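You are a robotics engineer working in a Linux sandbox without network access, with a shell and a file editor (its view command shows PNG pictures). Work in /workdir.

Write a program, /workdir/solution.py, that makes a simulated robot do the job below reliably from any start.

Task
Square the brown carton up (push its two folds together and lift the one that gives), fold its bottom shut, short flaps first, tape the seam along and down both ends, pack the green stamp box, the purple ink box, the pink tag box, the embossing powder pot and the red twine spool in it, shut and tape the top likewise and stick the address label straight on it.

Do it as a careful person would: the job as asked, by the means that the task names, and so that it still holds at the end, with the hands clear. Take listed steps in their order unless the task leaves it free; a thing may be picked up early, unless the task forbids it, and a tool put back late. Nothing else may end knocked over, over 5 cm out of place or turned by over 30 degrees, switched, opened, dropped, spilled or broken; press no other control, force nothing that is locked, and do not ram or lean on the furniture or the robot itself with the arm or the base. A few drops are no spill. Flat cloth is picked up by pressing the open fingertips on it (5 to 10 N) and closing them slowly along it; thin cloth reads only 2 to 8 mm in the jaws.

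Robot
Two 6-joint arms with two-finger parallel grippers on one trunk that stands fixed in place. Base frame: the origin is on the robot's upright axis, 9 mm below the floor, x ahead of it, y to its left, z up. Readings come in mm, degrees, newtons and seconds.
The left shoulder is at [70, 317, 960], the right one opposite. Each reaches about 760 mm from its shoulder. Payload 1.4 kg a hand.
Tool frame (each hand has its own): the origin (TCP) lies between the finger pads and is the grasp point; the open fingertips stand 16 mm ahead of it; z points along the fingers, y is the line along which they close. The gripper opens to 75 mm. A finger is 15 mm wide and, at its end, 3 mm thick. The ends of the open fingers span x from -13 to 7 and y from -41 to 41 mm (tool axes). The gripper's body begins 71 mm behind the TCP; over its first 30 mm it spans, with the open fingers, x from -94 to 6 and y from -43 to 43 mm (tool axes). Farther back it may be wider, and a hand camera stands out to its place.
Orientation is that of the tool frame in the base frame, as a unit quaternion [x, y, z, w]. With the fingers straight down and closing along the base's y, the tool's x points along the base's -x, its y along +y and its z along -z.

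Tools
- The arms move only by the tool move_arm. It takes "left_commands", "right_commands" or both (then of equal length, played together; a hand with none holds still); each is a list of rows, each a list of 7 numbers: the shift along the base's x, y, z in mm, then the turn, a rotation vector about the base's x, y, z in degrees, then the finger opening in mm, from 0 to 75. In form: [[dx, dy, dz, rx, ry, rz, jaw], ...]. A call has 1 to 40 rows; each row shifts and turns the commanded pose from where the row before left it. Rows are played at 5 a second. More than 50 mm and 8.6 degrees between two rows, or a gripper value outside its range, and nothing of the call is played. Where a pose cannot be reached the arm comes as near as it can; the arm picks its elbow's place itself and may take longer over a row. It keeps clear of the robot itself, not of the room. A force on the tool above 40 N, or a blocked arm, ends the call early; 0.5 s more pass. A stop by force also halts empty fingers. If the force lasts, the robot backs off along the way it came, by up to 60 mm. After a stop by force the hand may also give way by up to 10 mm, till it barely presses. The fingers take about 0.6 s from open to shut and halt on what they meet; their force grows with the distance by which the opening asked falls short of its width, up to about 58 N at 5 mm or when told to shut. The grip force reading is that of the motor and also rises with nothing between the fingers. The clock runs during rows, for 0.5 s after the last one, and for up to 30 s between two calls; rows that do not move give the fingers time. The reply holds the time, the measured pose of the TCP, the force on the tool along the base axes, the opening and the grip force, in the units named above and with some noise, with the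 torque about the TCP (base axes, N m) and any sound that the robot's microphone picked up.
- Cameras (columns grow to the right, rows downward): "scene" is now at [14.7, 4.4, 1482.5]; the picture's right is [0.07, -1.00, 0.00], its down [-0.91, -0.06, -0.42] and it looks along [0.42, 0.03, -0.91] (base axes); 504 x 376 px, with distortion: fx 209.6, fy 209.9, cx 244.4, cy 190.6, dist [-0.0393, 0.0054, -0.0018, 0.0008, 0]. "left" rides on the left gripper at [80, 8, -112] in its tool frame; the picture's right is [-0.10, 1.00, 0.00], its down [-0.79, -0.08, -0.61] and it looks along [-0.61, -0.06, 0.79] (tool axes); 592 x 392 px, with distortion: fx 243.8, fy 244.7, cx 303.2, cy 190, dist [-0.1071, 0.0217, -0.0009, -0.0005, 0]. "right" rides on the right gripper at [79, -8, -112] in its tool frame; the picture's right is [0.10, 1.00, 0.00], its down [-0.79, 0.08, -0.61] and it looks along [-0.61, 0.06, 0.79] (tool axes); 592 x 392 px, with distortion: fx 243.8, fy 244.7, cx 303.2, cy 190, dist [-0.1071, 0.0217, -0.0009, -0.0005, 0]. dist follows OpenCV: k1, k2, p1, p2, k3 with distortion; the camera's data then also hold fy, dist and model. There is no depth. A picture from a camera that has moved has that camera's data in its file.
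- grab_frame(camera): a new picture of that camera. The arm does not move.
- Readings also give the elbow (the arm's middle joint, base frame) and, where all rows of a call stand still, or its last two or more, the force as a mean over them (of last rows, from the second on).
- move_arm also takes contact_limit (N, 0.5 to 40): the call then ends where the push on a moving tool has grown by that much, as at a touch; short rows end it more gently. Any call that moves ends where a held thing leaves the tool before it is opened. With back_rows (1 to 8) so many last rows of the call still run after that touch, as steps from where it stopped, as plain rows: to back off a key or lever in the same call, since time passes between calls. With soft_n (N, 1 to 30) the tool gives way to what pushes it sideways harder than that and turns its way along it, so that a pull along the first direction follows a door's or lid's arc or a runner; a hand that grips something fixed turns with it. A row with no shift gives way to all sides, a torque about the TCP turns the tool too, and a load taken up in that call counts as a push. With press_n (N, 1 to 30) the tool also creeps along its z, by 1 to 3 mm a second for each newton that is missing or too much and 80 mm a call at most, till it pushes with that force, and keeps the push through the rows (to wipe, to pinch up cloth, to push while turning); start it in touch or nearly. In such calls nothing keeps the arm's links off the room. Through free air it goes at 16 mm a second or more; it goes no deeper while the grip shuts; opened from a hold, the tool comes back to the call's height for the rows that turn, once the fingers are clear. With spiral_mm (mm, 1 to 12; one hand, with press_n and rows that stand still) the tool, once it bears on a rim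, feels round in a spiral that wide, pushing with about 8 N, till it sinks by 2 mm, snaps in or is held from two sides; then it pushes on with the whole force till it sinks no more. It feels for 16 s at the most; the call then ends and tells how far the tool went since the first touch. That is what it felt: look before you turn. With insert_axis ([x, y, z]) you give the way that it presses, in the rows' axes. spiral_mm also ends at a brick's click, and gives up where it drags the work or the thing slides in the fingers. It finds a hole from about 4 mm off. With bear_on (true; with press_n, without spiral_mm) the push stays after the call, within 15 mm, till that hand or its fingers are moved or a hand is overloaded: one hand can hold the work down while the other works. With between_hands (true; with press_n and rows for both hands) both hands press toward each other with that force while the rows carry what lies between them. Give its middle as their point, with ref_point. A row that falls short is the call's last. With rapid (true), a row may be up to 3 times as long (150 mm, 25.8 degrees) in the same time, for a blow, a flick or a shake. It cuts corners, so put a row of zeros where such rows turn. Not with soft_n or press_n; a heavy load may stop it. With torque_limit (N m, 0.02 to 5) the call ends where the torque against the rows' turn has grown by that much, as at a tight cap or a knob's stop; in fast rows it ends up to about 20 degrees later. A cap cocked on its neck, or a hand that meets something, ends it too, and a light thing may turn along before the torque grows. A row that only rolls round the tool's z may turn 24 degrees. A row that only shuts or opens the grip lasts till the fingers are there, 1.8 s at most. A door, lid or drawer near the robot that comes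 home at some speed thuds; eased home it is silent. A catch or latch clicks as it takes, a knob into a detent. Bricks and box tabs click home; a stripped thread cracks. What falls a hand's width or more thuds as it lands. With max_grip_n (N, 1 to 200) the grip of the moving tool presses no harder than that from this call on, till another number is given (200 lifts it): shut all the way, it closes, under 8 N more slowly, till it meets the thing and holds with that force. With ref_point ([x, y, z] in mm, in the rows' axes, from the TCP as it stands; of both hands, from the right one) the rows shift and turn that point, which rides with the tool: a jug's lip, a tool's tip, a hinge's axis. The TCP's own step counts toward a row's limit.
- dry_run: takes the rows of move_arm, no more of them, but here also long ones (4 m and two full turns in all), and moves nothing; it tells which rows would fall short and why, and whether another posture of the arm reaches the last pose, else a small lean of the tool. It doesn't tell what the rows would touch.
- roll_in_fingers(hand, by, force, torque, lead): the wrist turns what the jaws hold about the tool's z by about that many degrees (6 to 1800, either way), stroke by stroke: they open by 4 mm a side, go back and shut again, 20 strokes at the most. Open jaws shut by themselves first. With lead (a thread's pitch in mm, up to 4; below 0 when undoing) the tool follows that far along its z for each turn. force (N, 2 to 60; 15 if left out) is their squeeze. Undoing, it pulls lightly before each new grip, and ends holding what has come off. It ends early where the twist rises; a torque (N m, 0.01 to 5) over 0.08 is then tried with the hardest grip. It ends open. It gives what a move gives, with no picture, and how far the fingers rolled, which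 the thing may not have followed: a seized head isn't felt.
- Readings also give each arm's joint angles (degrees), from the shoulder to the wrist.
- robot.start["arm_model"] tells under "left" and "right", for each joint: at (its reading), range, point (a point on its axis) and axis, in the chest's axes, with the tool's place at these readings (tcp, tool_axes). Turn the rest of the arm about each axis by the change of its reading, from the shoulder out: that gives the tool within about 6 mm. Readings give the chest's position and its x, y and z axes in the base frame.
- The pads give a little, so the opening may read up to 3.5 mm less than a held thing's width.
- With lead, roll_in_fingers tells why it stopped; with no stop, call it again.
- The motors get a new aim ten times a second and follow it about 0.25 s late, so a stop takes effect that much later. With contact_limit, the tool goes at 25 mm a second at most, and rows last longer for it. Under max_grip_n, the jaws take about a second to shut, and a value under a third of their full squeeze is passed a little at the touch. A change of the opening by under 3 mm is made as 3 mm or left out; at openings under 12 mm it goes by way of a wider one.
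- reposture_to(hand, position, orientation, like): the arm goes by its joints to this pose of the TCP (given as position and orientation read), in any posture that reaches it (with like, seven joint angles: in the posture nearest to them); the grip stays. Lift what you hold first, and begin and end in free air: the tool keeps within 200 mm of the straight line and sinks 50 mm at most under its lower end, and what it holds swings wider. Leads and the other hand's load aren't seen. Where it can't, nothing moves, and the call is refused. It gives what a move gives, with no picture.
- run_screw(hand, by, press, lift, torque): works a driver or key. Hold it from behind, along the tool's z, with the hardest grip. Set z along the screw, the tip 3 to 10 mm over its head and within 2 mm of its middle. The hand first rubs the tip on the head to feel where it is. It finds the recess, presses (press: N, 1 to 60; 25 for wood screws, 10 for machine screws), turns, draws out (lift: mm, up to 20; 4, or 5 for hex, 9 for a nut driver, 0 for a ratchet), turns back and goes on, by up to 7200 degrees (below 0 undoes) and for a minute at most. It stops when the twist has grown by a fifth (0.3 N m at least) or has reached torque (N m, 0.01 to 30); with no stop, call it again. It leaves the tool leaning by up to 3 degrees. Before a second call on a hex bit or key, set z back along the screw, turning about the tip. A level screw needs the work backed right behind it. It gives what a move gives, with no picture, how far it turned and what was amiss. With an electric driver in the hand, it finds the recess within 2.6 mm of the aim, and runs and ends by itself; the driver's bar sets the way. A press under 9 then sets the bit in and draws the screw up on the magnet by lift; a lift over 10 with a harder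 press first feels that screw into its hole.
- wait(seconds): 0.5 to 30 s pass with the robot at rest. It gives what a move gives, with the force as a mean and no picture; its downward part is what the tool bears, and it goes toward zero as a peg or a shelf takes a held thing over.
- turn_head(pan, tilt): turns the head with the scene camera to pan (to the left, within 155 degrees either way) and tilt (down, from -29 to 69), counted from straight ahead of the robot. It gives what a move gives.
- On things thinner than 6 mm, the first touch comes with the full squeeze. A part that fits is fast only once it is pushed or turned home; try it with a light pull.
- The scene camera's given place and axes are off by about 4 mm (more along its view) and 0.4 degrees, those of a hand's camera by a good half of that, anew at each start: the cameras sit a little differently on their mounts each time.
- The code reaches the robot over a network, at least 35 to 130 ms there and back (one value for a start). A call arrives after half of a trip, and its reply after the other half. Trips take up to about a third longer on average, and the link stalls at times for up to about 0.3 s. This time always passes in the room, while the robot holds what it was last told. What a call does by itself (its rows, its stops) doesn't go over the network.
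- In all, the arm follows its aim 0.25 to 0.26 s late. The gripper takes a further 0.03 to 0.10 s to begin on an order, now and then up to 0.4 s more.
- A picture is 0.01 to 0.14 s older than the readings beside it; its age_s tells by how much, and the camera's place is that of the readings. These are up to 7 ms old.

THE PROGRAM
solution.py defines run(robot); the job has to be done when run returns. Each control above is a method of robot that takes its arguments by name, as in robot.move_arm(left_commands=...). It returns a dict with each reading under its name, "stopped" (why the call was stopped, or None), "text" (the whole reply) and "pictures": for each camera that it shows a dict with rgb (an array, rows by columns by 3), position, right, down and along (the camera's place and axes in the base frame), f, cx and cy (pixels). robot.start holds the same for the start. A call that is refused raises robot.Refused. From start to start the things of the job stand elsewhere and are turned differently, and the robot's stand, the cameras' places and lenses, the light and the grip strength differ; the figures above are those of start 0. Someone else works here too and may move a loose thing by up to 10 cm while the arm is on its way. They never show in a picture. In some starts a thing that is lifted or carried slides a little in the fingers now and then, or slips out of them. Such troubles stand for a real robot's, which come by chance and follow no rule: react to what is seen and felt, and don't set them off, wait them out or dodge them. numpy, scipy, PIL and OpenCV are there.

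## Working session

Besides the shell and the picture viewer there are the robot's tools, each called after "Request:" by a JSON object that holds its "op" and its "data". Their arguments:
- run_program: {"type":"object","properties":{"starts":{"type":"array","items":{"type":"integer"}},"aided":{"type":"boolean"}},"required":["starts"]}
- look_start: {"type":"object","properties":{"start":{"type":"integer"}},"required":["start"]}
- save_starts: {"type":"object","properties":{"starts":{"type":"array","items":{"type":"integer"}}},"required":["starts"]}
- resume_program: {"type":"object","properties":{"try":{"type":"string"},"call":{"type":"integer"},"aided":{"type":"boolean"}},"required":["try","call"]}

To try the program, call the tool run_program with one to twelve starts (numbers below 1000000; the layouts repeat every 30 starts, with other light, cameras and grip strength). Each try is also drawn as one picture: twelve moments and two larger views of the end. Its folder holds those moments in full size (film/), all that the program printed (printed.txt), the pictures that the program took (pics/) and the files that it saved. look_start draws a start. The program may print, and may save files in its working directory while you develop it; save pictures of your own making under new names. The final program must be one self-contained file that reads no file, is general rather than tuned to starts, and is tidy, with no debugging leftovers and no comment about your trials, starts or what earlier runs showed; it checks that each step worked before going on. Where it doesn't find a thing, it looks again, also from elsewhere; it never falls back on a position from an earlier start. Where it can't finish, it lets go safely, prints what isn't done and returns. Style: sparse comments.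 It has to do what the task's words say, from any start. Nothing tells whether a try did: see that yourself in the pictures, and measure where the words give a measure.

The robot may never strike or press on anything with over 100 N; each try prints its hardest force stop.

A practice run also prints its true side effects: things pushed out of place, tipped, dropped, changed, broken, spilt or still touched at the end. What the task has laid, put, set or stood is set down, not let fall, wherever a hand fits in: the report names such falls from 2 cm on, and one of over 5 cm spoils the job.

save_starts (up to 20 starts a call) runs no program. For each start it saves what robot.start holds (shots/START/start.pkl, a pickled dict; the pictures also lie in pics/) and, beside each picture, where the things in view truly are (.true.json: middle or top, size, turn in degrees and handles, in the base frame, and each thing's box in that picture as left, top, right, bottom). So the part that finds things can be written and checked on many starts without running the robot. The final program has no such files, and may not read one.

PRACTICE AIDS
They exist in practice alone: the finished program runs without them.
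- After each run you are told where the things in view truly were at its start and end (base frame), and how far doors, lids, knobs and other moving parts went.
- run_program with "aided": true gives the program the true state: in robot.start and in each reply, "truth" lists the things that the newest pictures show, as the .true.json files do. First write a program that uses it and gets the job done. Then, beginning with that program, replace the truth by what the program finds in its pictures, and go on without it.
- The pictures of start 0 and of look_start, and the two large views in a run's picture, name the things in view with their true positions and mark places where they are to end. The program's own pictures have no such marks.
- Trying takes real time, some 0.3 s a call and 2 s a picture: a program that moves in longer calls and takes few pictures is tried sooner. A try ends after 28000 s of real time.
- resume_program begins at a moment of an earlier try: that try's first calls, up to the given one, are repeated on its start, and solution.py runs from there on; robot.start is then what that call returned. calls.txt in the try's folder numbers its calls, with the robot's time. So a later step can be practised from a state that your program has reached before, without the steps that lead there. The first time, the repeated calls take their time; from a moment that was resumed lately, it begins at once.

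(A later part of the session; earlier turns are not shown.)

```bash
cd /workdir && ls && wc -l src/*.py
```

```text
__pycache__
build.py
crop.py
dev
dev.sh
exp
fake.py
last.sh
mk.sh
mont.py
old
pics
runs
shots
solution.py
src
start0
v
  123 src/a_base.py
  124 src/b_kin.py
  234 src/c_bot.py
  183 src/d_calib.py
  222 src/e_fit.py
  112 src/f_things.py
  168 src/g_bench.py
  382 src/h_square.py
  185 src/i_tape.py
  156 src/j_pack.py
   78 src/k_label.py
   44 src/z_job.py
 2011 total
```

```bash
cd /workdir && cat src/h_square.py
```

```text
# ---------------------------------------------------------------- handling the carton

FOLD = 180
FLAT_AREA = np.vstack([grid((-126, 126), range(-180, 181, 30), [0], [0]), grid(range(-100, 101, 25), (-180, 180), [0], [0]),
                       grid([0], (-54, 54), [0], [126])])
FLAT_FOLDS = grid([0], (-FOLD, FOLD), [0], [0])
LEAN = 20
BENDING_FORCES = (6, 11.5, 11, 9, 7.3, 6, 4, 1.7, -0.8), (0, -0.5, -1.5, -2.3, -2.7, -4, -6, -10.5, -5.3)
WRIST_PLAY = grid(range(-30, 21, 2), range(-20, 46, 5))


def lack(room, wanted):
    return np.maximum(wanted - room, 0) ** 2


def leaning(arm, y, z, lean=LEAN):
    """A fingertip at a fold, pointing down and inward; the fingers are a little apart."""
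    return tip_at((0, y, z), rot(X, -arm.side * lean) @ DOWN, TIP + (3 - 5 * arm.side) * Y)


def slanted(az, pitch):
    """Fingers pointing along az and down by pitch, the camera under them."""
    return rot(Z, az) @ rot(Y, pitch - 90) @ DOWN


def level(arm, az, dip):
    """Fingers pointing along az and down by dip, one above the other, the camera on the arm's inner side."""
    return rot(Z, az) @ axes(rot(Y, dip) @ X, -arm.side * Y)


def folder(arm, angle, off=0, force=0):
    """The fingertips on the outside of a short flap, about the carton's rim."""
    s, c = sincos(angle)
    normal, r = unit((0, arm.side * c, max(s, 0))), 58 if angle > 0 else FLAP
    p = vec(-6, arm.side * (104 - r * s), r * c + 55 - r) + (4 + off) * normal
    return tip_at(p, rot(X, -15 * arm.side) @ slanted(0, 74)), -force * normal


class Handling(Bench):
    def table_room(self, balls):
        """Millimetres between these balls and the other things, as seen from above."""
        posts = [Solid(s.pose, 0 * Z, 2 * s.half + 999 * Z, form=s.form) for s in self.obstacles(self.carton) if s not in self.fixed]
        return clearance(balls, posts + self.fixed)

    @cached_property
    def station(self):
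        """The work place: near both arms, with room to turn the carton; its x halves the angle between the arms."""
        spots = grid(range(380, 600, 5), range(-200, 360, 5), [self.table], [134])
        cost = lack(self.table_room(spots[:, None]), 25)
        cost += lack(self.depth(spots), 125) + lack(spots[:, 0], 440)
        x, y, _, _ = spots[(cost + norm(spots[:, :2] - (455, 15)) ** 2 / 100).argmin()]
        return frame(x, y, self.table, np.mean([arm.bearing((x, y)) for arm in self.arms]))

    def best_place(self, poses, yaw, price=lambda F: 0):
        """The frame near the station in which the arms best reach these poses, given about the carton's rim."""
        steps = grid(range(-60, 100, 12), range(-96, 100, 12), [0], range(-20, 21, 4))
        F = frame(*(steps + (*self.station[:2, 3], self.carton.rim, yaw)).T)
        cost = price(F) + norm(steps / (20, 20, 1, 5)) ** 2 + lack(self.depth(F[:, :3, 3]), 115) + lack(F[:, 0, 3], 435)
        cost += lack(self.table_room(carried(F, grid([0], [0], [-100], [134]))), 15)
        for arm, T in poses:
            q, margin = arm.kin.solve(F @ T)
            room = arm.room(q, self.obstacles(self.carton), jaw=0)
            cost += lack(margin, 12) + lack(room, 20) / 4 + 3 * lack(room, 6)
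        log("  place", cost.min(), steps[cost.argmin()])
        return F[cost.argmin()]

    def across(self):
        """The carton's frame with y along its length and x away from the robot."""
        F = frame(*self.carton.values[:2], self.table, self.carton.values[3] + 90)
        return F if F[:3, 0] @ self.station[:3, 0] > 0 else turned(F, 180)

    def slide_at(self, F):
        """How far the left fold is to travel while the carton opens."""
        return np.clip(75 - dot(self.station[:3, 3] - F[..., :3, 3], F[..., :3, 1]), 0, 130)

    def lay_out(self):
        """Drags the flat carton to where both hands have room at its folds."""
        def frames(places):
            return frame(places[..., 0], places[..., 1], self.table, places[..., 2])

        def room(places):
            F = frames(places)
            return np.minimum(self.table_room(carried(F, FLAT_AREA)), self.depth(F[..., :3, 3]) - 55)

        solids, (x, y, _) = self.obstacles(self.carton), self.station[:3, 3]
        for _ in range(8):
            here = vec(*self.carton.values[:2], wrap(self.carton.values[3] + 90))
            places = np.vstack([here, grid(x + np.arange(-90, 70, 15), y + np.arange(-140, 210, 7), range(-28, 37, 4))])
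            F, wanted = frames(places), np.where(np.arange(len(places)), 12, 4)
            tube = F[:, :3, 3] + (75 - self.slide_at(F))[:, None] * F[:, :3, 1]
            cost = (norm(tube - self.station[:3, 3]) / 20) ** 2 + ((places[:, 2] - heading(self.station)) / 7) ** 2
            cost += lack(room(places), wanted) + lack(self.depth(carried(F, FLAT_FOLDS)).min(-1) - 40, wanted)
            for arm in self.arms:
                q, margin = arm.kin.solve(F @ leaning(arm, arm.side * (FOLD + 9), 5))
                cost += 2 * lack(arm.room(q, solids, jaw=8 - 8 * arm.side), wanted) + lack(2 * margin, wanted + 4)
                cost += lack((tube + 110 * arm.side * F[:, :3, 1])[:, 0] - 365, wanted)
            if cost[0] < cost.min() + 10:
                return
            path = detour(here, places[cost.argmin()], lambda places: [room(places)], vec(30, 30, 8), 16)[0]
            self.drag(frames(path[:1 + math.ceil(20 / (1 + abs(path[-1, 2] - here[2]) // 55))]))
        raise Failed("the flat carton does not slide into place")

    def drag(self, path):
        def press(arm, F, up=0):
            p = apply(F, arm.side * spot + (11 + up) * Z)
            return tip_at(p, slanted(arm.bearing(p), 78))

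        def stroke(arm):
            poses = [press(arm, F) for F in path]
            pulls = [2.5 * unit(apply(B, TIP) - apply(A, TIP) + 1e-3) for A, B in zip(poses, poses[1:])]
            return [(T, pull - 6 * Z) for T, pull in zip(poses[:1] + poses + poses[-1:], [0] + pulls + [pulls[-1], 0])]

        flat = self.carton
        spot = rot(Z, heading(self.station) - heading(path[len(path) // 2])) @ (92 * Y)
        self.approach(flat, lambda: {arm: press(arm, turned(flat.frame, 90), 60) for arm in self.arms})
        if norm(flat.values[:2] - path[0][:2, 3]) < 12:
            self.both(lambda arm: [press(arm, path[0])], speed=15)
            self.both(stroke, speed=10)
            self.both(lambda arm: [press(arm, path[-1]), press(arm, path[-1], 90)], speed=20)
            flat.values[:4] = *path[-1][:3, 3], heading(path[-1]) - 90
            self.find(flat)

    def fold_at(self, arm):
        """Where this arm's fingertip meets its fold, along the carton and above the table."""
        s, c = sincos(self.carton.skew)
        return arm.side * (105 + 77 * s), 2.5 if arm is self.left else 1.2 + 150 * c

    def span(self):
        return norm(self.left.tip - self.right.tip)

    def crack(self, jaw, squeeze):
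        """Pushes the folds together with the right one held up; False if a fingertip misses its fold."""
        def at(arm, out, up, push=0, down=0):
            y, z = self.fold_at(arm)
            F = self.across()
            return F @ leaning(arm, y + arm.side * out, z + up + error.get(arm, 0)), -push * arm.side * F[:3, 1] - down * Z

        (left, right), error, flat = self.arms, {}, self.carton is self.flat
        self.approach(self.carton, lambda: {arm: at(arm, 12, 55)[0] for arm in self.arms}, jaw=20)
        left.jaw, right.jaw, weight = 4, jaw, {left: 2.5, right: 2.5 * flat}
        self.both(lambda arm: [at(arm, 8, 10)] * 2, speed=15)
        self.settle(left, right, times=1)
        self.both(lambda arm: [at(arm, 8, 0, 0, weight[arm])] * 2, speed=5)
        error = {arm: arm.tip[2] - apply(arm.goal, TIP)[2] for arm in self.arms if weight[arm]}
        self.both(lambda arm: [at(arm, 0, 0, push, weight[arm]) for push in (1, 3, 5, 7)], speed=4)
        least = norm(np.subtract(*map(self.fold_at, self.arms))) - 3
        log("  touch", *error.values(), self.span() - least - 3, left.width, right.width)
        if self.span() > least and self.carton.skew > 80:
            pushes, lift = (7, squeeze, squeeze, squeeze, squeeze, 11), max(23 - self.fold_at(right)[1], 4)
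            self.move({left: [at(left, 0, 0, push, 2.5 - push / 16) for push in pushes],
                       right: [at(right, 0, lift, push, push / 13 - 0.6) for push in pushes]}, 5)
            log("  squeezed", right.tip[2] - self.table, self.span() - least - 3, left.width, right.width)
        return self.span() > least

    def bend(self):
        """Lifts the right fold till the carton is square, and on so that the creases set. Returns where the left fold ends."""
        def hands(angle):
            s, c = sincos(angle)
            shift = slide * np.clip((angle - 36) / 54, 0, 1)
            push = vec(0, *(np.interp(angle, (2, 8, 20, 36, 50, 75, 90, 100, 140), force) for force in BENDING_FORCES))
            brace = vec(0, -push[1] - min(shift / 2, 2.5), -2.5)
            return {left: (F @ leaning(left, y - shift, 2, np.interp(angle, (25, 88), (LEAN, 33))), F[:3, :3] @ brace),
                    right: (F @ leaning(right, y - shift - 212 - 150 * c, 3 + 150 * s, np.interp(angle, (20, 50, 90, 140), (LEAN, 35, 35, 25))),
                            F[:3, :3] @ push)}

        def play(first, last, *arms):
            angles = np.linspace(first, last, 2 + round(abs(last - first) / 3))
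            done = self.move({arm: [hands(angle)[arm] for angle in angles] for arm in arms})
            log("  bend", last, apply(inv(F), left.tip), apply(inv(F), right.tip), span - self.span())
            return done

        (left, right), F, span = self.arms, self.across(), self.span()
        start = math.degrees(math.asin(np.clip((right.tip[2] - self.table) / 150, 0.15, 0.98)))
        y, slide, gives = apply(inv(F), left.tip)[1] - 2, self.slide_at(F) * (start < 40), True
        if start < 20:
            gives, start = play(start, 36, left, right) and 8 < span - self.span() < 50, 36
        risen = play(start, 90 if gives else 2, left, right) and right.tip[2] > self.table + 140
        y, slide = apply(inv(F), left.tip)[1] - 2, 0
        if risen:
            self.go(left, *[F @ leaning(left, y + out, up, 33) for out, up in ((6, 5), (15, 40), (85, 150), (130, 220))], speed=25)
            play(92, 149, right)
            self.go(right, right.pose, shifted(right.pose, 50 * Z), speed=4)
            self.go(right, shifted(right.goal, 70 * (Z - F[:3, 1])), speed=15)
        else:
            self.back_off(F)
        return y

    def back_off(self, F):
        self.both(lambda arm: [(arm.pose, arm.force / 2), arm.pose, shifted(arm.pose, 8 * arm.side * F[:3, 1] + 2 * Z)], speed=5)
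        self.both(lambda arm: [shifted(arm.goal, 6 * arm.side * F[:3, 1] + 60 * Z), F @ leaning(arm, 260 * arm.side, 200)], speed=20)

    def recognise(self, *guesses):
        """Takes the carton to be as in the first guess that fits the pictures well, or else as in the best."""
        views = self.look()
        best = next((guess for guess in guesses if guess.fit(views, 60, 25) and guess.score > 0.6), None)
        self.things[0] = best or self.search(*guesses)
        if self.carton.skew > 86:
            self.flat.values, self.things[0] = self.carton.values[:4], self.flat

    def square(self):
        for jaw, squeeze in (16, 19), (13, 20), (16, 22), (19, 22), (16, 25), (13, 25), (16, 28):
            if self.carton.skew > 68:
                self.lay_out()
            if self.crack(jaw, squeeze):
                y = self.bend()
            else:
                y = apply(inv(self.across()), self.left.tip)[1]
                self.back_off(self.across())
            F = self.across()
            guesses = [Carton((*apply(F, (y - 3 - HALF_LENGTH - HALF_WIDTH * sincos(skew)[0]) * Y), heading(F) - 90, skew))
                       for skew in (3, 25, 50, 68, 80)]
            self.things[0] = guesses[0]
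            self.recognise(*guesses, self.flat)
            if self.carton.skew < 8:
                return
        raise Failed("the carton does not open")

    def wrist(self, arm, F, half, up=0):
        """The best pose, and its cost, for fingertips on an upright wall half a span to the arm's side of a frame.

        They grip only while the fingers are nearly level; the hand rolls as the frame tilts."""
        inward = -arm.side * F[:3, 1]
        p = F[:3, 3] - half * inward + up * Z
        square_on = -arm.side * wrap(azimuth(inward) - arm.bearing(p))
        swing, twist = (WRIST_PLAY + (np.interp(square_on, (-10, 55, 125), (12, 38, 74)), azimuth((F[2, 2], -F[2, 0])))).T
        T = frame(*p, arm.bearing(p) - arm.side * swing) @ pose(R=level(arm, 0, 13)) @ frame(0, 0, 0, -arm.side * twist) @ pose(-TIP)
        q, margin = arm.kin.solve(T)
        lacks = lack(margin, 10) + lack(arm.room(q, self.obstacles(self.carton), jaw=0), 12) + lack(60 - abs(square_on - swing), 0)
        best = (lacks + norm(WRIST_PLAY / (5, 8)) ** 2).argmin()
        return T[best], lacks[best]

    def clamp(self, half, path_of, force=5):
        """Presses a fingertip on each of two opposite walls and carries the point between them through some frames."""
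        def at(arm, F, push=0, out=0, up=0):
            return self.wrist(arm, F, half + BOARD + out, up)[0], -push * arm.side * F[:3, 1]

        def hover():
            F = path_of()[0]
            return {arm: at(arm, F, 0, 32, 25)[0] for arm in self.arms}

        self.approach(self.carton, hover, "scene")
        first, *_, last = path = path_of()
        self.both(lambda arm: [at(arm, first, 0, 14)], speed=18)
        self.both(lambda arm: [at(arm, first, push) for push in (0, 1.5, 3, force)], speed=5)
        self.both(lambda arm: [at(arm, F, force) for F in path], speed=11, turn=3.2)
        log("  clamp", *[apply(inv(last), arm.tip) for arm in self.arms])
        self.both(lambda arm: [at(arm, last, push) for push in (force, 3, 1.5, 0)] + [at(arm, last, 0, 20), at(arm, last, 0, 32, 25)], speed=12)

    def roll(self, grip, edge, beyond, lying, bottom_shut):
        """Tips the carton over its far edge, so that its middle ends that far beyond the edge; True if it went over."""
        def path():
            for ahead in range(0, 120, 15):
                self.planned = self.station @ pose(ahead * X)
                A, B = self.across() @ pose(edge * X), self.planned @ pose(-beyond * X)
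                frames = [blend(A, B, min(a / (top - 12), 1), 0 * X) @ swung(a) for a in range(0, 91, 5)]
                on_table = self.depth(apply(B, grid([0], (-HALF_LENGTH, HALF_LENGTH), [0]))).min() > 22
                if on_table and all(self.wrist(arm, F, HALF_LENGTH + BOARD)[1] < 50 for F in frames[4::2] for arm in self.arms):
                    break
            return frames

        def swung(angle):
            slack, twist = (np.interp(angle, (0, top - 35, top + 5, 90), course) for course in ((0, 4, 12, 4), (0, 0, 60, 20)))
            return pose(rot(Y, angle) @ lever + slack * Z, rot(Y, twist))

        lever = vec(grip[0] - edge, 0, grip[1])
        top = azimuth((lever[2], -lever[0]))
        self.clamp(HALF_LENGTH, path)
        rolled = Carton((*self.planned[:3, 3], heading(self.station) + 90, 0), lying, bottom_shut)
        self.carton.values[:3] = apply(self.planned, (grip[1] - beyond - grip[0]) * X)
        self.recognise(rolled, self.carton)
        return self.carton is rolled

    def stand_up(self):
        if self.carton.skew > 9:
            self.square()
        if not self.roll((-35, 83), 125, 78, lying=False, bottom_shut=False):
            raise Failed("the carton does not tip onto its flaps")

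    def face(self, seam, place=None, slack=(10, 3.5)):
        """Turns and slides the standing carton till its seam has this heading and its middle this place."""
        def path():
            now = carton.values[3]
            left = seam - now
            start = wrap(now - heading(self.station) + np.clip(left, -90, 90) / 2, 90) - np.clip(left, -90, 90) / 2
            start = start if abs(start) <= 50 else wrap(start, 90)
            self.planned = np.clip(start + left, -50, 50) - start
            A = frame(*carton.values[:2], carton.rim - 24, heading(self.station) + start)
            B = frame(*place[:2], carton.rim - 24, heading(A) + self.planned)
            return [A] + [shifted(blend(A, B, s), 3 * Z) for s in np.linspace(0, 1, 9)] + [B]

        carton, place = self.carton, self.station[:3, 3] if place is None else place
        for _ in range(7):
            if norm(carton.values[:2] - place[:2]) < slack[0] and abs(seam - carton.values[3]) < slack[1]:
                return
            on_ends = abs(wrap(heading(path()[0]) - carton.values[3], 180)) > 45
            self.clamp(HALF_LENGTH if on_ends else HALF_WIDTH, path)
            carton.values[:4] = *place[:2], self.table, carton.values[3] + self.planned
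            self.find(carton, "scene")
        raise Failed("the carton does not turn into place")

    def rim_frame(self):
        F = self.across()
        F[2, 3] = self.carton.rim
        return F

    def flap_toward(self, way):
        return round((azimuth(way) - self.carton.values[3]) / 90) % 4

    def fold_short_flaps(self):
        def at(*stage):
            F, (T, force) = self.rim_frame(), folder(*stage)
            return F @ T, F[:3, :3] @ force

        def now(arm):
            return self.carton.flaps[self.flap_toward(arm.side * self.station[:3, 1])]

        def stroke(arm):
            there = [at(arm, a, 0, np.interp(a, (now(arm), now(arm) + 45, 132), (0, 4, 7.5))) for a in np.linspace(now(arm), 132, 18)]
            return there + there[-1:] + [at(arm, a, 0, (a - 70) / 12) for a in (115, 100, 85, 70)]

        for _ in range(3):
            self.approach(self.carton, lambda: {arm: at(arm, now(arm), 35)[0] for arm in self.arms}, "scene")
            self.both(lambda arm: [at(arm, now(arm), 8)] + stroke(arm), speed=14)
            self.both(lambda arm: [shifted(arm.goal, 80 * Z + 60 * arm.side * self.station[:3, 1])], speed=25)
            self.carton.flaps[::2] = 67
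            self.find(self.carton, loose=range(4))
            if self.carton.flaps[::2].min() > 57:
                return
        raise Failed("the short flaps do not stay folded")

    def face_robot(self):
        yaw = self.carton.values[3]
        self.face(yaw + wrap(heading(self.station) + 90 - yaw, 180), slack=(25, 8))

    def fold_long_flap(self, far):
        """Presses the flap's corner down with the right hand's flank; True if it went down."""
        def at(angle, up=0, force=0):
            s, c = sincos(angle)
            r = np.interp(angle, (50, 90), (76, 70))
            p = (76 - r * s, -105, r * c + 9 + up) if far else (r * s - 88, -105, r * c + 11 + up)
            return F @ tip_at(p, level(right, 70, 12), right.point), -force * Z

        right, F = self.right, self.rim_frame()
        i = self.flap_toward(F[:3, 0] * (1 if far else -1))
        now, right.point = self.carton.flaps[i], TIP - (22 if far else 30) * Z
        self.reach({right: at(now, 30)[0]}, 0)
        self.go(right, at(now, 8), at(now), at(now, 0, 7),
                *[at(a, 0, np.interp(a, (0, 15, 40, 70), (7, 10, 10, 6))) for a in np.linspace(now, 90, 18)], speed=10)
        down = right.tip[2] < self.carton.rim + 35
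        log("  long", apply(inv(F), right.tip))
        self.go(right, *[at(a, 4) for a in np.linspace(90, 30, 8)], at(20, 35), speed=15)
        right.point, self.carton.flaps[i] = TIP, 42 if down else now
        return down

    def fold_flaps(self):
        def holder(z):
            F, (s, _) = self.rim_frame(), sincos(carton.flaps)
            gap = FLAP / 2 * (s[2] - s[0]) * carton.frame[:3, 0]
            return shifted(F @ tip_at((-28, 0, z), slanted(0, 72)), gap)

        carton, left = self.carton, self.left
        self.fold_short_flaps()
        for _ in range(4):
            self.face_robot()
            far = self.flap_toward(self.station[:3, 0])
            if carton.flaps[far] < 32:
                self.approach(carton, lambda: {left: holder(110), self.right: self.rim_frame() @ tip_at((60, -170, 125), level(self.right, 70, 12))})
                self.go(left, holder(45), speed=20, jaw=75)
                self.settle(left)
                self.go(left, (holder(-8), -3 * Z), speed=10)
                log("  holder", apply(inv(self.rim_frame()), left.tip))
                done = self.fold_long_flap(True)
                self.go(left, holder(110), shifted(holder(130), 150 * self.station[:3, 1]), speed=18)
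            if carton.flaps[far] >= 32:
                self.find(carton, loose=range(4))
                self.fold_long_flap(False)
            self.find(carton, loose=range(4))
            if carton.flaps[1::2].min() >= 32:
                return
        raise Failed("the long flaps do not stay folded")
```

```bash
cd /workdir && cat src/a_base.py src/c_bot.py
```

```text
import itertools
import math
from functools import cached_property, partial

import cv2
import numpy as np
from scipy.linalg import block_diag
from scipy.optimize import least_squares
from scipy.sparse import coo_matrix
from scipy.sparse.csgraph import connected_components
from scipy.spatial.transform import Rotation

X, Y, Z = np.eye(3)


def vec(*v):
    return np.array(v, float)


def unit(v):
    return np.asarray(v, float) / np.linalg.norm(v)


def rot(axis, deg):
    return cv2.Rodrigues(unit(axis) * math.radians(deg))[0]


def from_rotvec(deg):
    return cv2.Rodrigues(np.radians(np.asarray(deg, float)))[0]


def to_rotvec(R):
    return np.degrees(Rotation.from_matrix(R).as_rotvec())


def wrap(deg, period=360.0):
    return (deg + period / 2) % period - period / 2


def pose(p=(0, 0, 0), R=None):
    T = np.eye(4)
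    T[:3, 3] = p
    if R is not None:
        T[:3, :3] = R
    return T


def inv(T):
    return pose(-T[:3, :3].T @ T[:3, 3], T[:3, :3].T)


def apply(T, p):
    return np.asarray(p, float) @ T[:3, :3].T + T[:3, 3]


def carried(T, balls):
    """Balls (centre and radius) as placed by one frame or many."""
    centres = balls[:, :3] @ np.swapaxes(T[..., :3, :3], -1, -2) + T[..., None, :3, 3]
    return np.concatenate([centres, 0 * centres[..., :1] + balls[:, 3:]], -1)


def shifted(T, d):
    return pose(T[:3, 3] + d, T[:3, :3])


def axes(z, x):
    """Tool axes with the fingers along z and the camera's side toward x."""
    z = unit(z)
    y = unit(np.cross(z, x))
    return np.column_stack([np.cross(y, z), y, z])


TIP = vec(0, 0, 16)
DOWN = axes(-Z, -X)


def tip_at(p, R, point=TIP):
    return pose(np.asarray(p, float) - R @ point, R)


def frame(x, y, z, yaw):
    s, c = sincos(yaw)
    entries = np.broadcast_arrays(c, -s, 0, x, s, c, 0, y, 0, 0, 1, z, 0, 0, 0, 1)
    return np.stack(entries, -1).reshape(entries[0].shape + (4, 4))


def turned(T, deg):
    return T @ pose(R=rot(Z, deg))


def azimuth(v):
    return math.degrees(math.atan2(v[1], v[0]))


def heading(T):
    return azimuth(T[:3, 0])


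def sincos(deg):
    return np.sin(np.radians(deg)), np.cos(np.radians(deg))


def turn_between(A, B):
    return to_rotvec(B[:3, :3] @ A[:3, :3].T)


def blend(A, B, s, point=TIP):
    R = from_rotvec(s * turn_between(A, B)) @ A[:3, :3]
    return tip_at((1 - s) * apply(A, point) + s * apply(B, point), R, point)


def norm(v):
    return np.linalg.norm(v, axis=-1)


def dot(a, b):
    return (a * b).sum(-1)


class Failed(Exception):
    pass


# ---------------------------------------------------------------- motion

STIFFNESS = np.radians(vec(80, 80, 80, 10, 10, 10))
NO_FORCE = np.zeros(3)
FRICTION = vec(0.12, 0.3, 0.28, 0.25, 0.25, 0.22)
FLEX = vec(0.03, 0.035, 0.025, 0.31, 0.7, 0.3)
BACKLASH = -vec(0.12, 0.02, 0, 0.01, 0.02, 0.01)


def detour(start, end, rooms, spread, wanted):
    """A short path that keeps each kind of room as wanted, or as much as its ends allow; and what it lacks of that."""
    s = np.linspace(0, 1, 21)
    bends = np.array([np.interp(s, (0, 0.25, 0.75, 1), shape) for shape in ((0, 1, 0, 0), (0, 0, 1, 0))]).T
    line = start + s[:, None] * (end - start)
    direct = np.array(rooms(line[None]))
    need = np.minimum(wanted, np.minimum(direct[..., :1] + 2 * wanted * s, direct[..., -1:] + 2 * wanted * (1 - s)))
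    best, lack, random = np.zeros((2, len(start))), need - direct, np.random.default_rng(0)
    for scale in (1, 1, 0.6, 0.4, 0.25, 0.15) if lack.max() > 0.15 * wanted else ():
        tries = best + scale * np.linspace(0, 1.3, 90)[:, None, None] * random.normal(0, spread, (90,) + best.shape)
        paths = line + bends @ tries
        lacks = np.maximum(need - rooms(paths), 0).max(0)
        i = (dot(lacks, lacks) + 20 * norm(np.diff(paths, axis=1) / spread).sum(1)).argmin()
        best, lack = tries[i], lacks[i]
    return line + bends @ best, lack.max()


def as_balls(points, radius=0):
    return np.pad(points, ((0, 0), (0, 1)), constant_values=radius)


def apart(balls, others):
    a, b = balls[..., :3], np.swapaxes(others[..., :3], -1, -2)
    squared = dot(a, a)[..., None] + (b * b).sum(-2)[..., None, :] - 2 * a @ b
    return (np.sqrt(abs(squared)) - balls[..., 3:] - others[..., None, :, 3]).min((-1, -2))


def clearance(balls, solids):
    return np.min([solid.gap(balls).min(-1) for solid in solids], 0, initial=np.inf)


class Arm:
    """The joints are springs: a force is made by aiming beyond the pose wanted."""

    def __init__(self, start, name):
        self.name, self.side = name, 1 if name == "left" else -1
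        self.kin, self.told = Kinematics(start, name), Kinematics(start, name)
        self.offset, self.trim, self.sense = np.zeros((3, 6))
        self.mount = np.eye(4)
        self.jaw = np.clip(start[name + "_width"], 0, 75)
        self.release()
        self.read(start)
        self.camera = inv(self.reading) @ camera_pose(start["pictures"][name])
        self.resync()

    def release(self):
        self.point, self.load, self.thing, self.held = TIP, (TIP, 0), None, None

    def hold(self, thing, grasp, point=None, load=(TIP, 0)):
        """The grasp, the working point and the weight's place are given in the thing's frame."""
        back, corners = inv(grasp), thing.corners[::1 + len(thing.corners) // 36]
        self.thing, self.grasp, self.hold_as = thing, grasp, partial(self.hold, thing, point=point, load=load)
        self.point, self.load = TIP if point is None else apply(back, point), (apply(back, load[0]), load[1])
        self.held = carried(back, as_balls(corners, 4))

    def read(self, reply):
        self.q = self.kin.angles(reply[self.name + "_joint angles"])
        self.reading = pose(reply[self.name + "_position"],
                            Rotation.from_quat(reply[self.name + "_orientation"]).as_matrix())
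        self.width = reply[self.name + "_width"]

    def resync(self):
        self.force = NO_FORCE
        self.sent, self.goal = self.reading, self.pose
        self.track = self.kin.solve(self.goal)[0]

    def effort(self, q, force):
        return self.kin.torque(q, self.point, force) + self.kin.torque(q, self.load[0], self.load[1] * Z)

    def misreading(self, q, effort, sense):
        return self.offset + BACKLASH * sense - FLEX * (self.kin.weight(q) + effort)

    @property
    def pose(self):
        true = self.q + self.misreading(self.q, self.effort(self.q, self.force), self.sense)
        return self.kin.fk(true) @ inv(self.told.fk(self.q)) @ self.reading

    @property
    def tip(self):
        return apply(self.pose, self.point)

    def bearing(self, p):
        return azimuth(np.asarray(p)[:2] - self.kin.base[:2])

    def balls(self, bare=False):
        return self.kin.balls(self.kin.solve(self.pose)[0], self.width, None if bare else self.held)

    def mirrored(self, q):
        return vec(*q) * (-self.side, 1, 1, 1, -self.side, -self.side)

    def room(self, q, solids=(), other=None, jaw=None):
        """Millimetres between the arm in these postures and the robot itself, the solids or the other arm's balls."""
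        jaw = self.jaw if jaw is None else jaw
        aimed, balls = self.told.balls(q - self.offset, jaw), self.kin.balls(q, jaw, self.held)[..., 6:, :]
        own = np.minimum(apart(aimed[..., 14:, :], aimed[..., :5, :]), clearance(aimed[..., 6:, :], ROBOT_BODY)) - 10
        return np.minimum(np.minimum(own, clearance(balls, solids)), np.inf if other is None else apart(balls, other) - 10)

    def command(self, T, force):
        """The pose to send so that the tool comes to rest at T, pushing with this force."""
        kin = self.kin
        q = kin.solve(kin.nearest(T, self.point))[0]
        self.sense = np.clip(self.sense + (q - self.track) / 0.15, -1, 1)
        self.track = q
        effort = self.effort(q, force)
        aim = q - self.misreading(q, effort, self.sense) + effort / STIFFNESS + FRICTION * self.sense + self.trim
        low = np.maximum(kin.low + 0.5, (-180, -180, 20, -180, -180, -180))
        return self.told.fk(np.clip(aim, low, kin.high - 0.5))


class Bot:
    def __init__(self, robot):
        self.robot = robot
        self.arms = self.left, self.right = Arm(robot.start, "left"), Arm(robot.start, "right")
        self.mount = np.eye(4)
        self.heard = ""

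    def call(self, name, **arguments):
        try:
            reply = getattr(self.robot, name)(**arguments)
        except self.robot.Refused as refusal:
            raise Failed(f"{name} was refused: {refusal}")
        if "left_position" in reply:
            for arm in self.arms:
                arm.read(reply)
        self.heard += str(reply.get("heard", ""))
        for arm in self.arms:
            gone = f"({arm.name} hand): the held thing left" in str(reply.get("stopped"))
            if arm.thing and (gone or arm.width < min(np.ptp(arm.thing.corners, axis=0).min() - 2, 8)):
                raise self.lose(arm)
        return reply

    def lose(self, arm):
        thing = arm.thing
        thing.values[:2] = (arm.pose @ inv(arm.grasp))[:2, 3]
        arm.release()
        for arm in self.arms:
            arm.resync()
        return Failed(f"the {thing.name} slipped out of the fingers")

    def move(self, paths, speed=35, turn=6.5, jaw=None, **options):
        """Plays waypoints (a pose, or a pose and a force) for one arm or both. False if it ended early."""
        length = max(map(len, paths.values()))
        ways = {}
        for arm, path in paths.items():
            way = [(arm.goal, arm.force)] + [w if isinstance(w, tuple) else (w, NO_FORCE) for w in path]
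            ways[arm] = way + way[-1:] * (length + 1 - len(way))
            arm.jaw = arm.jaw if jaw is None else jaw
        rows = []
        for i in range(length):
            legs = {arm: way[i] + way[i + 1] for arm, way in ways.items()}
            n = math.ceil(max(max(norm(B[:3, 3] - A[:3, 3]) / speed, norm(turn_between(A, B)) / turn,
                                  norm(g - f) / 2.5, 1) for A, f, B, g in legs.values()) - 0.01)
            for s in np.arange(1, n + 1) / n:
                for arm, (A, f, B, g) in legs.items():
                    arm.goal, arm.force = blend(A, B, s, arm.point), f + s * (g - f)
                rows += self.rows_to({arm: arm.command(arm.goal, arm.force) for arm in legs})
        for i in range(0, len(rows), 40):
            reply = self.call("move_arm", **options,
                              **{arm.name + "_commands": [row[arm] for row in rows[i:i + 40]] for arm in paths})
            if reply["stopped"] or "as far as the arm can" in reply["text"] or "would meet" in reply["text"]:
                for arm in paths:
                    arm.resync()
                return False
        return True

    @staticmethod
    def rows_to(commands):
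        steps = {arm: np.r_[T[:3, 3] - arm.sent[:3, 3], turn_between(arm.sent, T)] for arm, T in commands.items()}
        n = math.ceil(max(max(norm(step[:3]) / 49, norm(step[3:]) / 8.5, 0.5) for step in steps.values()))
        for arm, T in commands.items():
            arm.sent = T
        return [{arm: [*map(float, step / n), float(arm.jaw)] for arm, step in steps.items()}] * n

    def go(self, arm, *path, **options):
        return self.move({arm: path}, **options)

    def both(self, path_of, **options):
        return self.move({arm: path_of(arm) for arm in self.arms}, **options)

    def grip(self, arm, jaw, **options):
        self.go(arm, *[(arm.goal, arm.force)] * 2, jaw=jaw, **options)
        return arm.width

    def settle(self, *arms, times=2):
        """Takes out what friction and load leave between the goal and the pose reached."""
        for _ in range(times):
            for arm in arms:
                miss = arm.track - arm.kin.solve(arm.pose)[0]
                beyond = miss * arm.sense < 0
                arm.trim = arm.trim + np.where(beyond, miss - np.clip(miss, -FRICTION, FRICTION), miss)
                arm.sense = np.where(beyond & (abs(miss) > 0.12), np.sign(miss), arm.sense)
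            self.move({arm: [arm.goal] for arm in arms})

    def travel(self, goals, fences, solids, jaw=None):
        """Moves one arm or both to free poses, by the joints and around what is in the way."""
        def rooms(q):
            limits = np.minimum(np.minimum(q - arm.kin.low, arm.kin.high - q).min(-1), q[..., 2] - 28)
            balls = arm.kin.balls(q, arm.jaw, arm.held)[..., 6:, :]
            return arm.room(q, (), other), clearance(balls, fences), clearance(balls, solids or fences), 10 * limits

        plans = []
        for order in itertools.permutations(goals):
            paths, worst = {}, 0
            other = next((arm.balls() for arm in self.arms if arm not in goals), None)
            for arm in order:
                end = arm.kin.solve(arm.kin.nearest(goals[arm], arm.point))[0]
                paths[arm], lack = detour(arm.track, end, rooms, vec(10, 14, 18, 18, 14, 20), 25)
                other, worst = arm.kin.balls(paths[arm], arm.jaw, arm.held), max(worst, lack)
            plans.append((worst, paths))
            if worst < 8:
                break
        worst, paths = min(plans, key=lambda plan: plan[0])
        if worst > 24:
            raise Failed("there is no free way for the arm")
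        ways = {arm: arm.kin.fk(path) for arm, path in paths.items()}
        rows = np.max([[max(norm(B[:3, 3] - A[:3, 3]) / 42, norm(turn_between(A, B)) / 7.5, 1e-3) for A, B in zip(way, way[1:])]
                       for way in ways.values()], 0)
        pace = np.r_[0.4, np.ones(int(rows.sum())), 0.5, 0.2]
        stops = np.interp(pace.cumsum() / pace.sum(), np.r_[0, rows.cumsum() / rows.sum()], range(21))
        for arm in paths:
            arm.trim = 0 * arm.trim
        return self.move({arm: list(arm.kin.fk(np.array([np.interp(stops, range(21), q) for q in path.T]).T))
                          for arm, path in paths.items()}, 49, 8.5, jaw)
```

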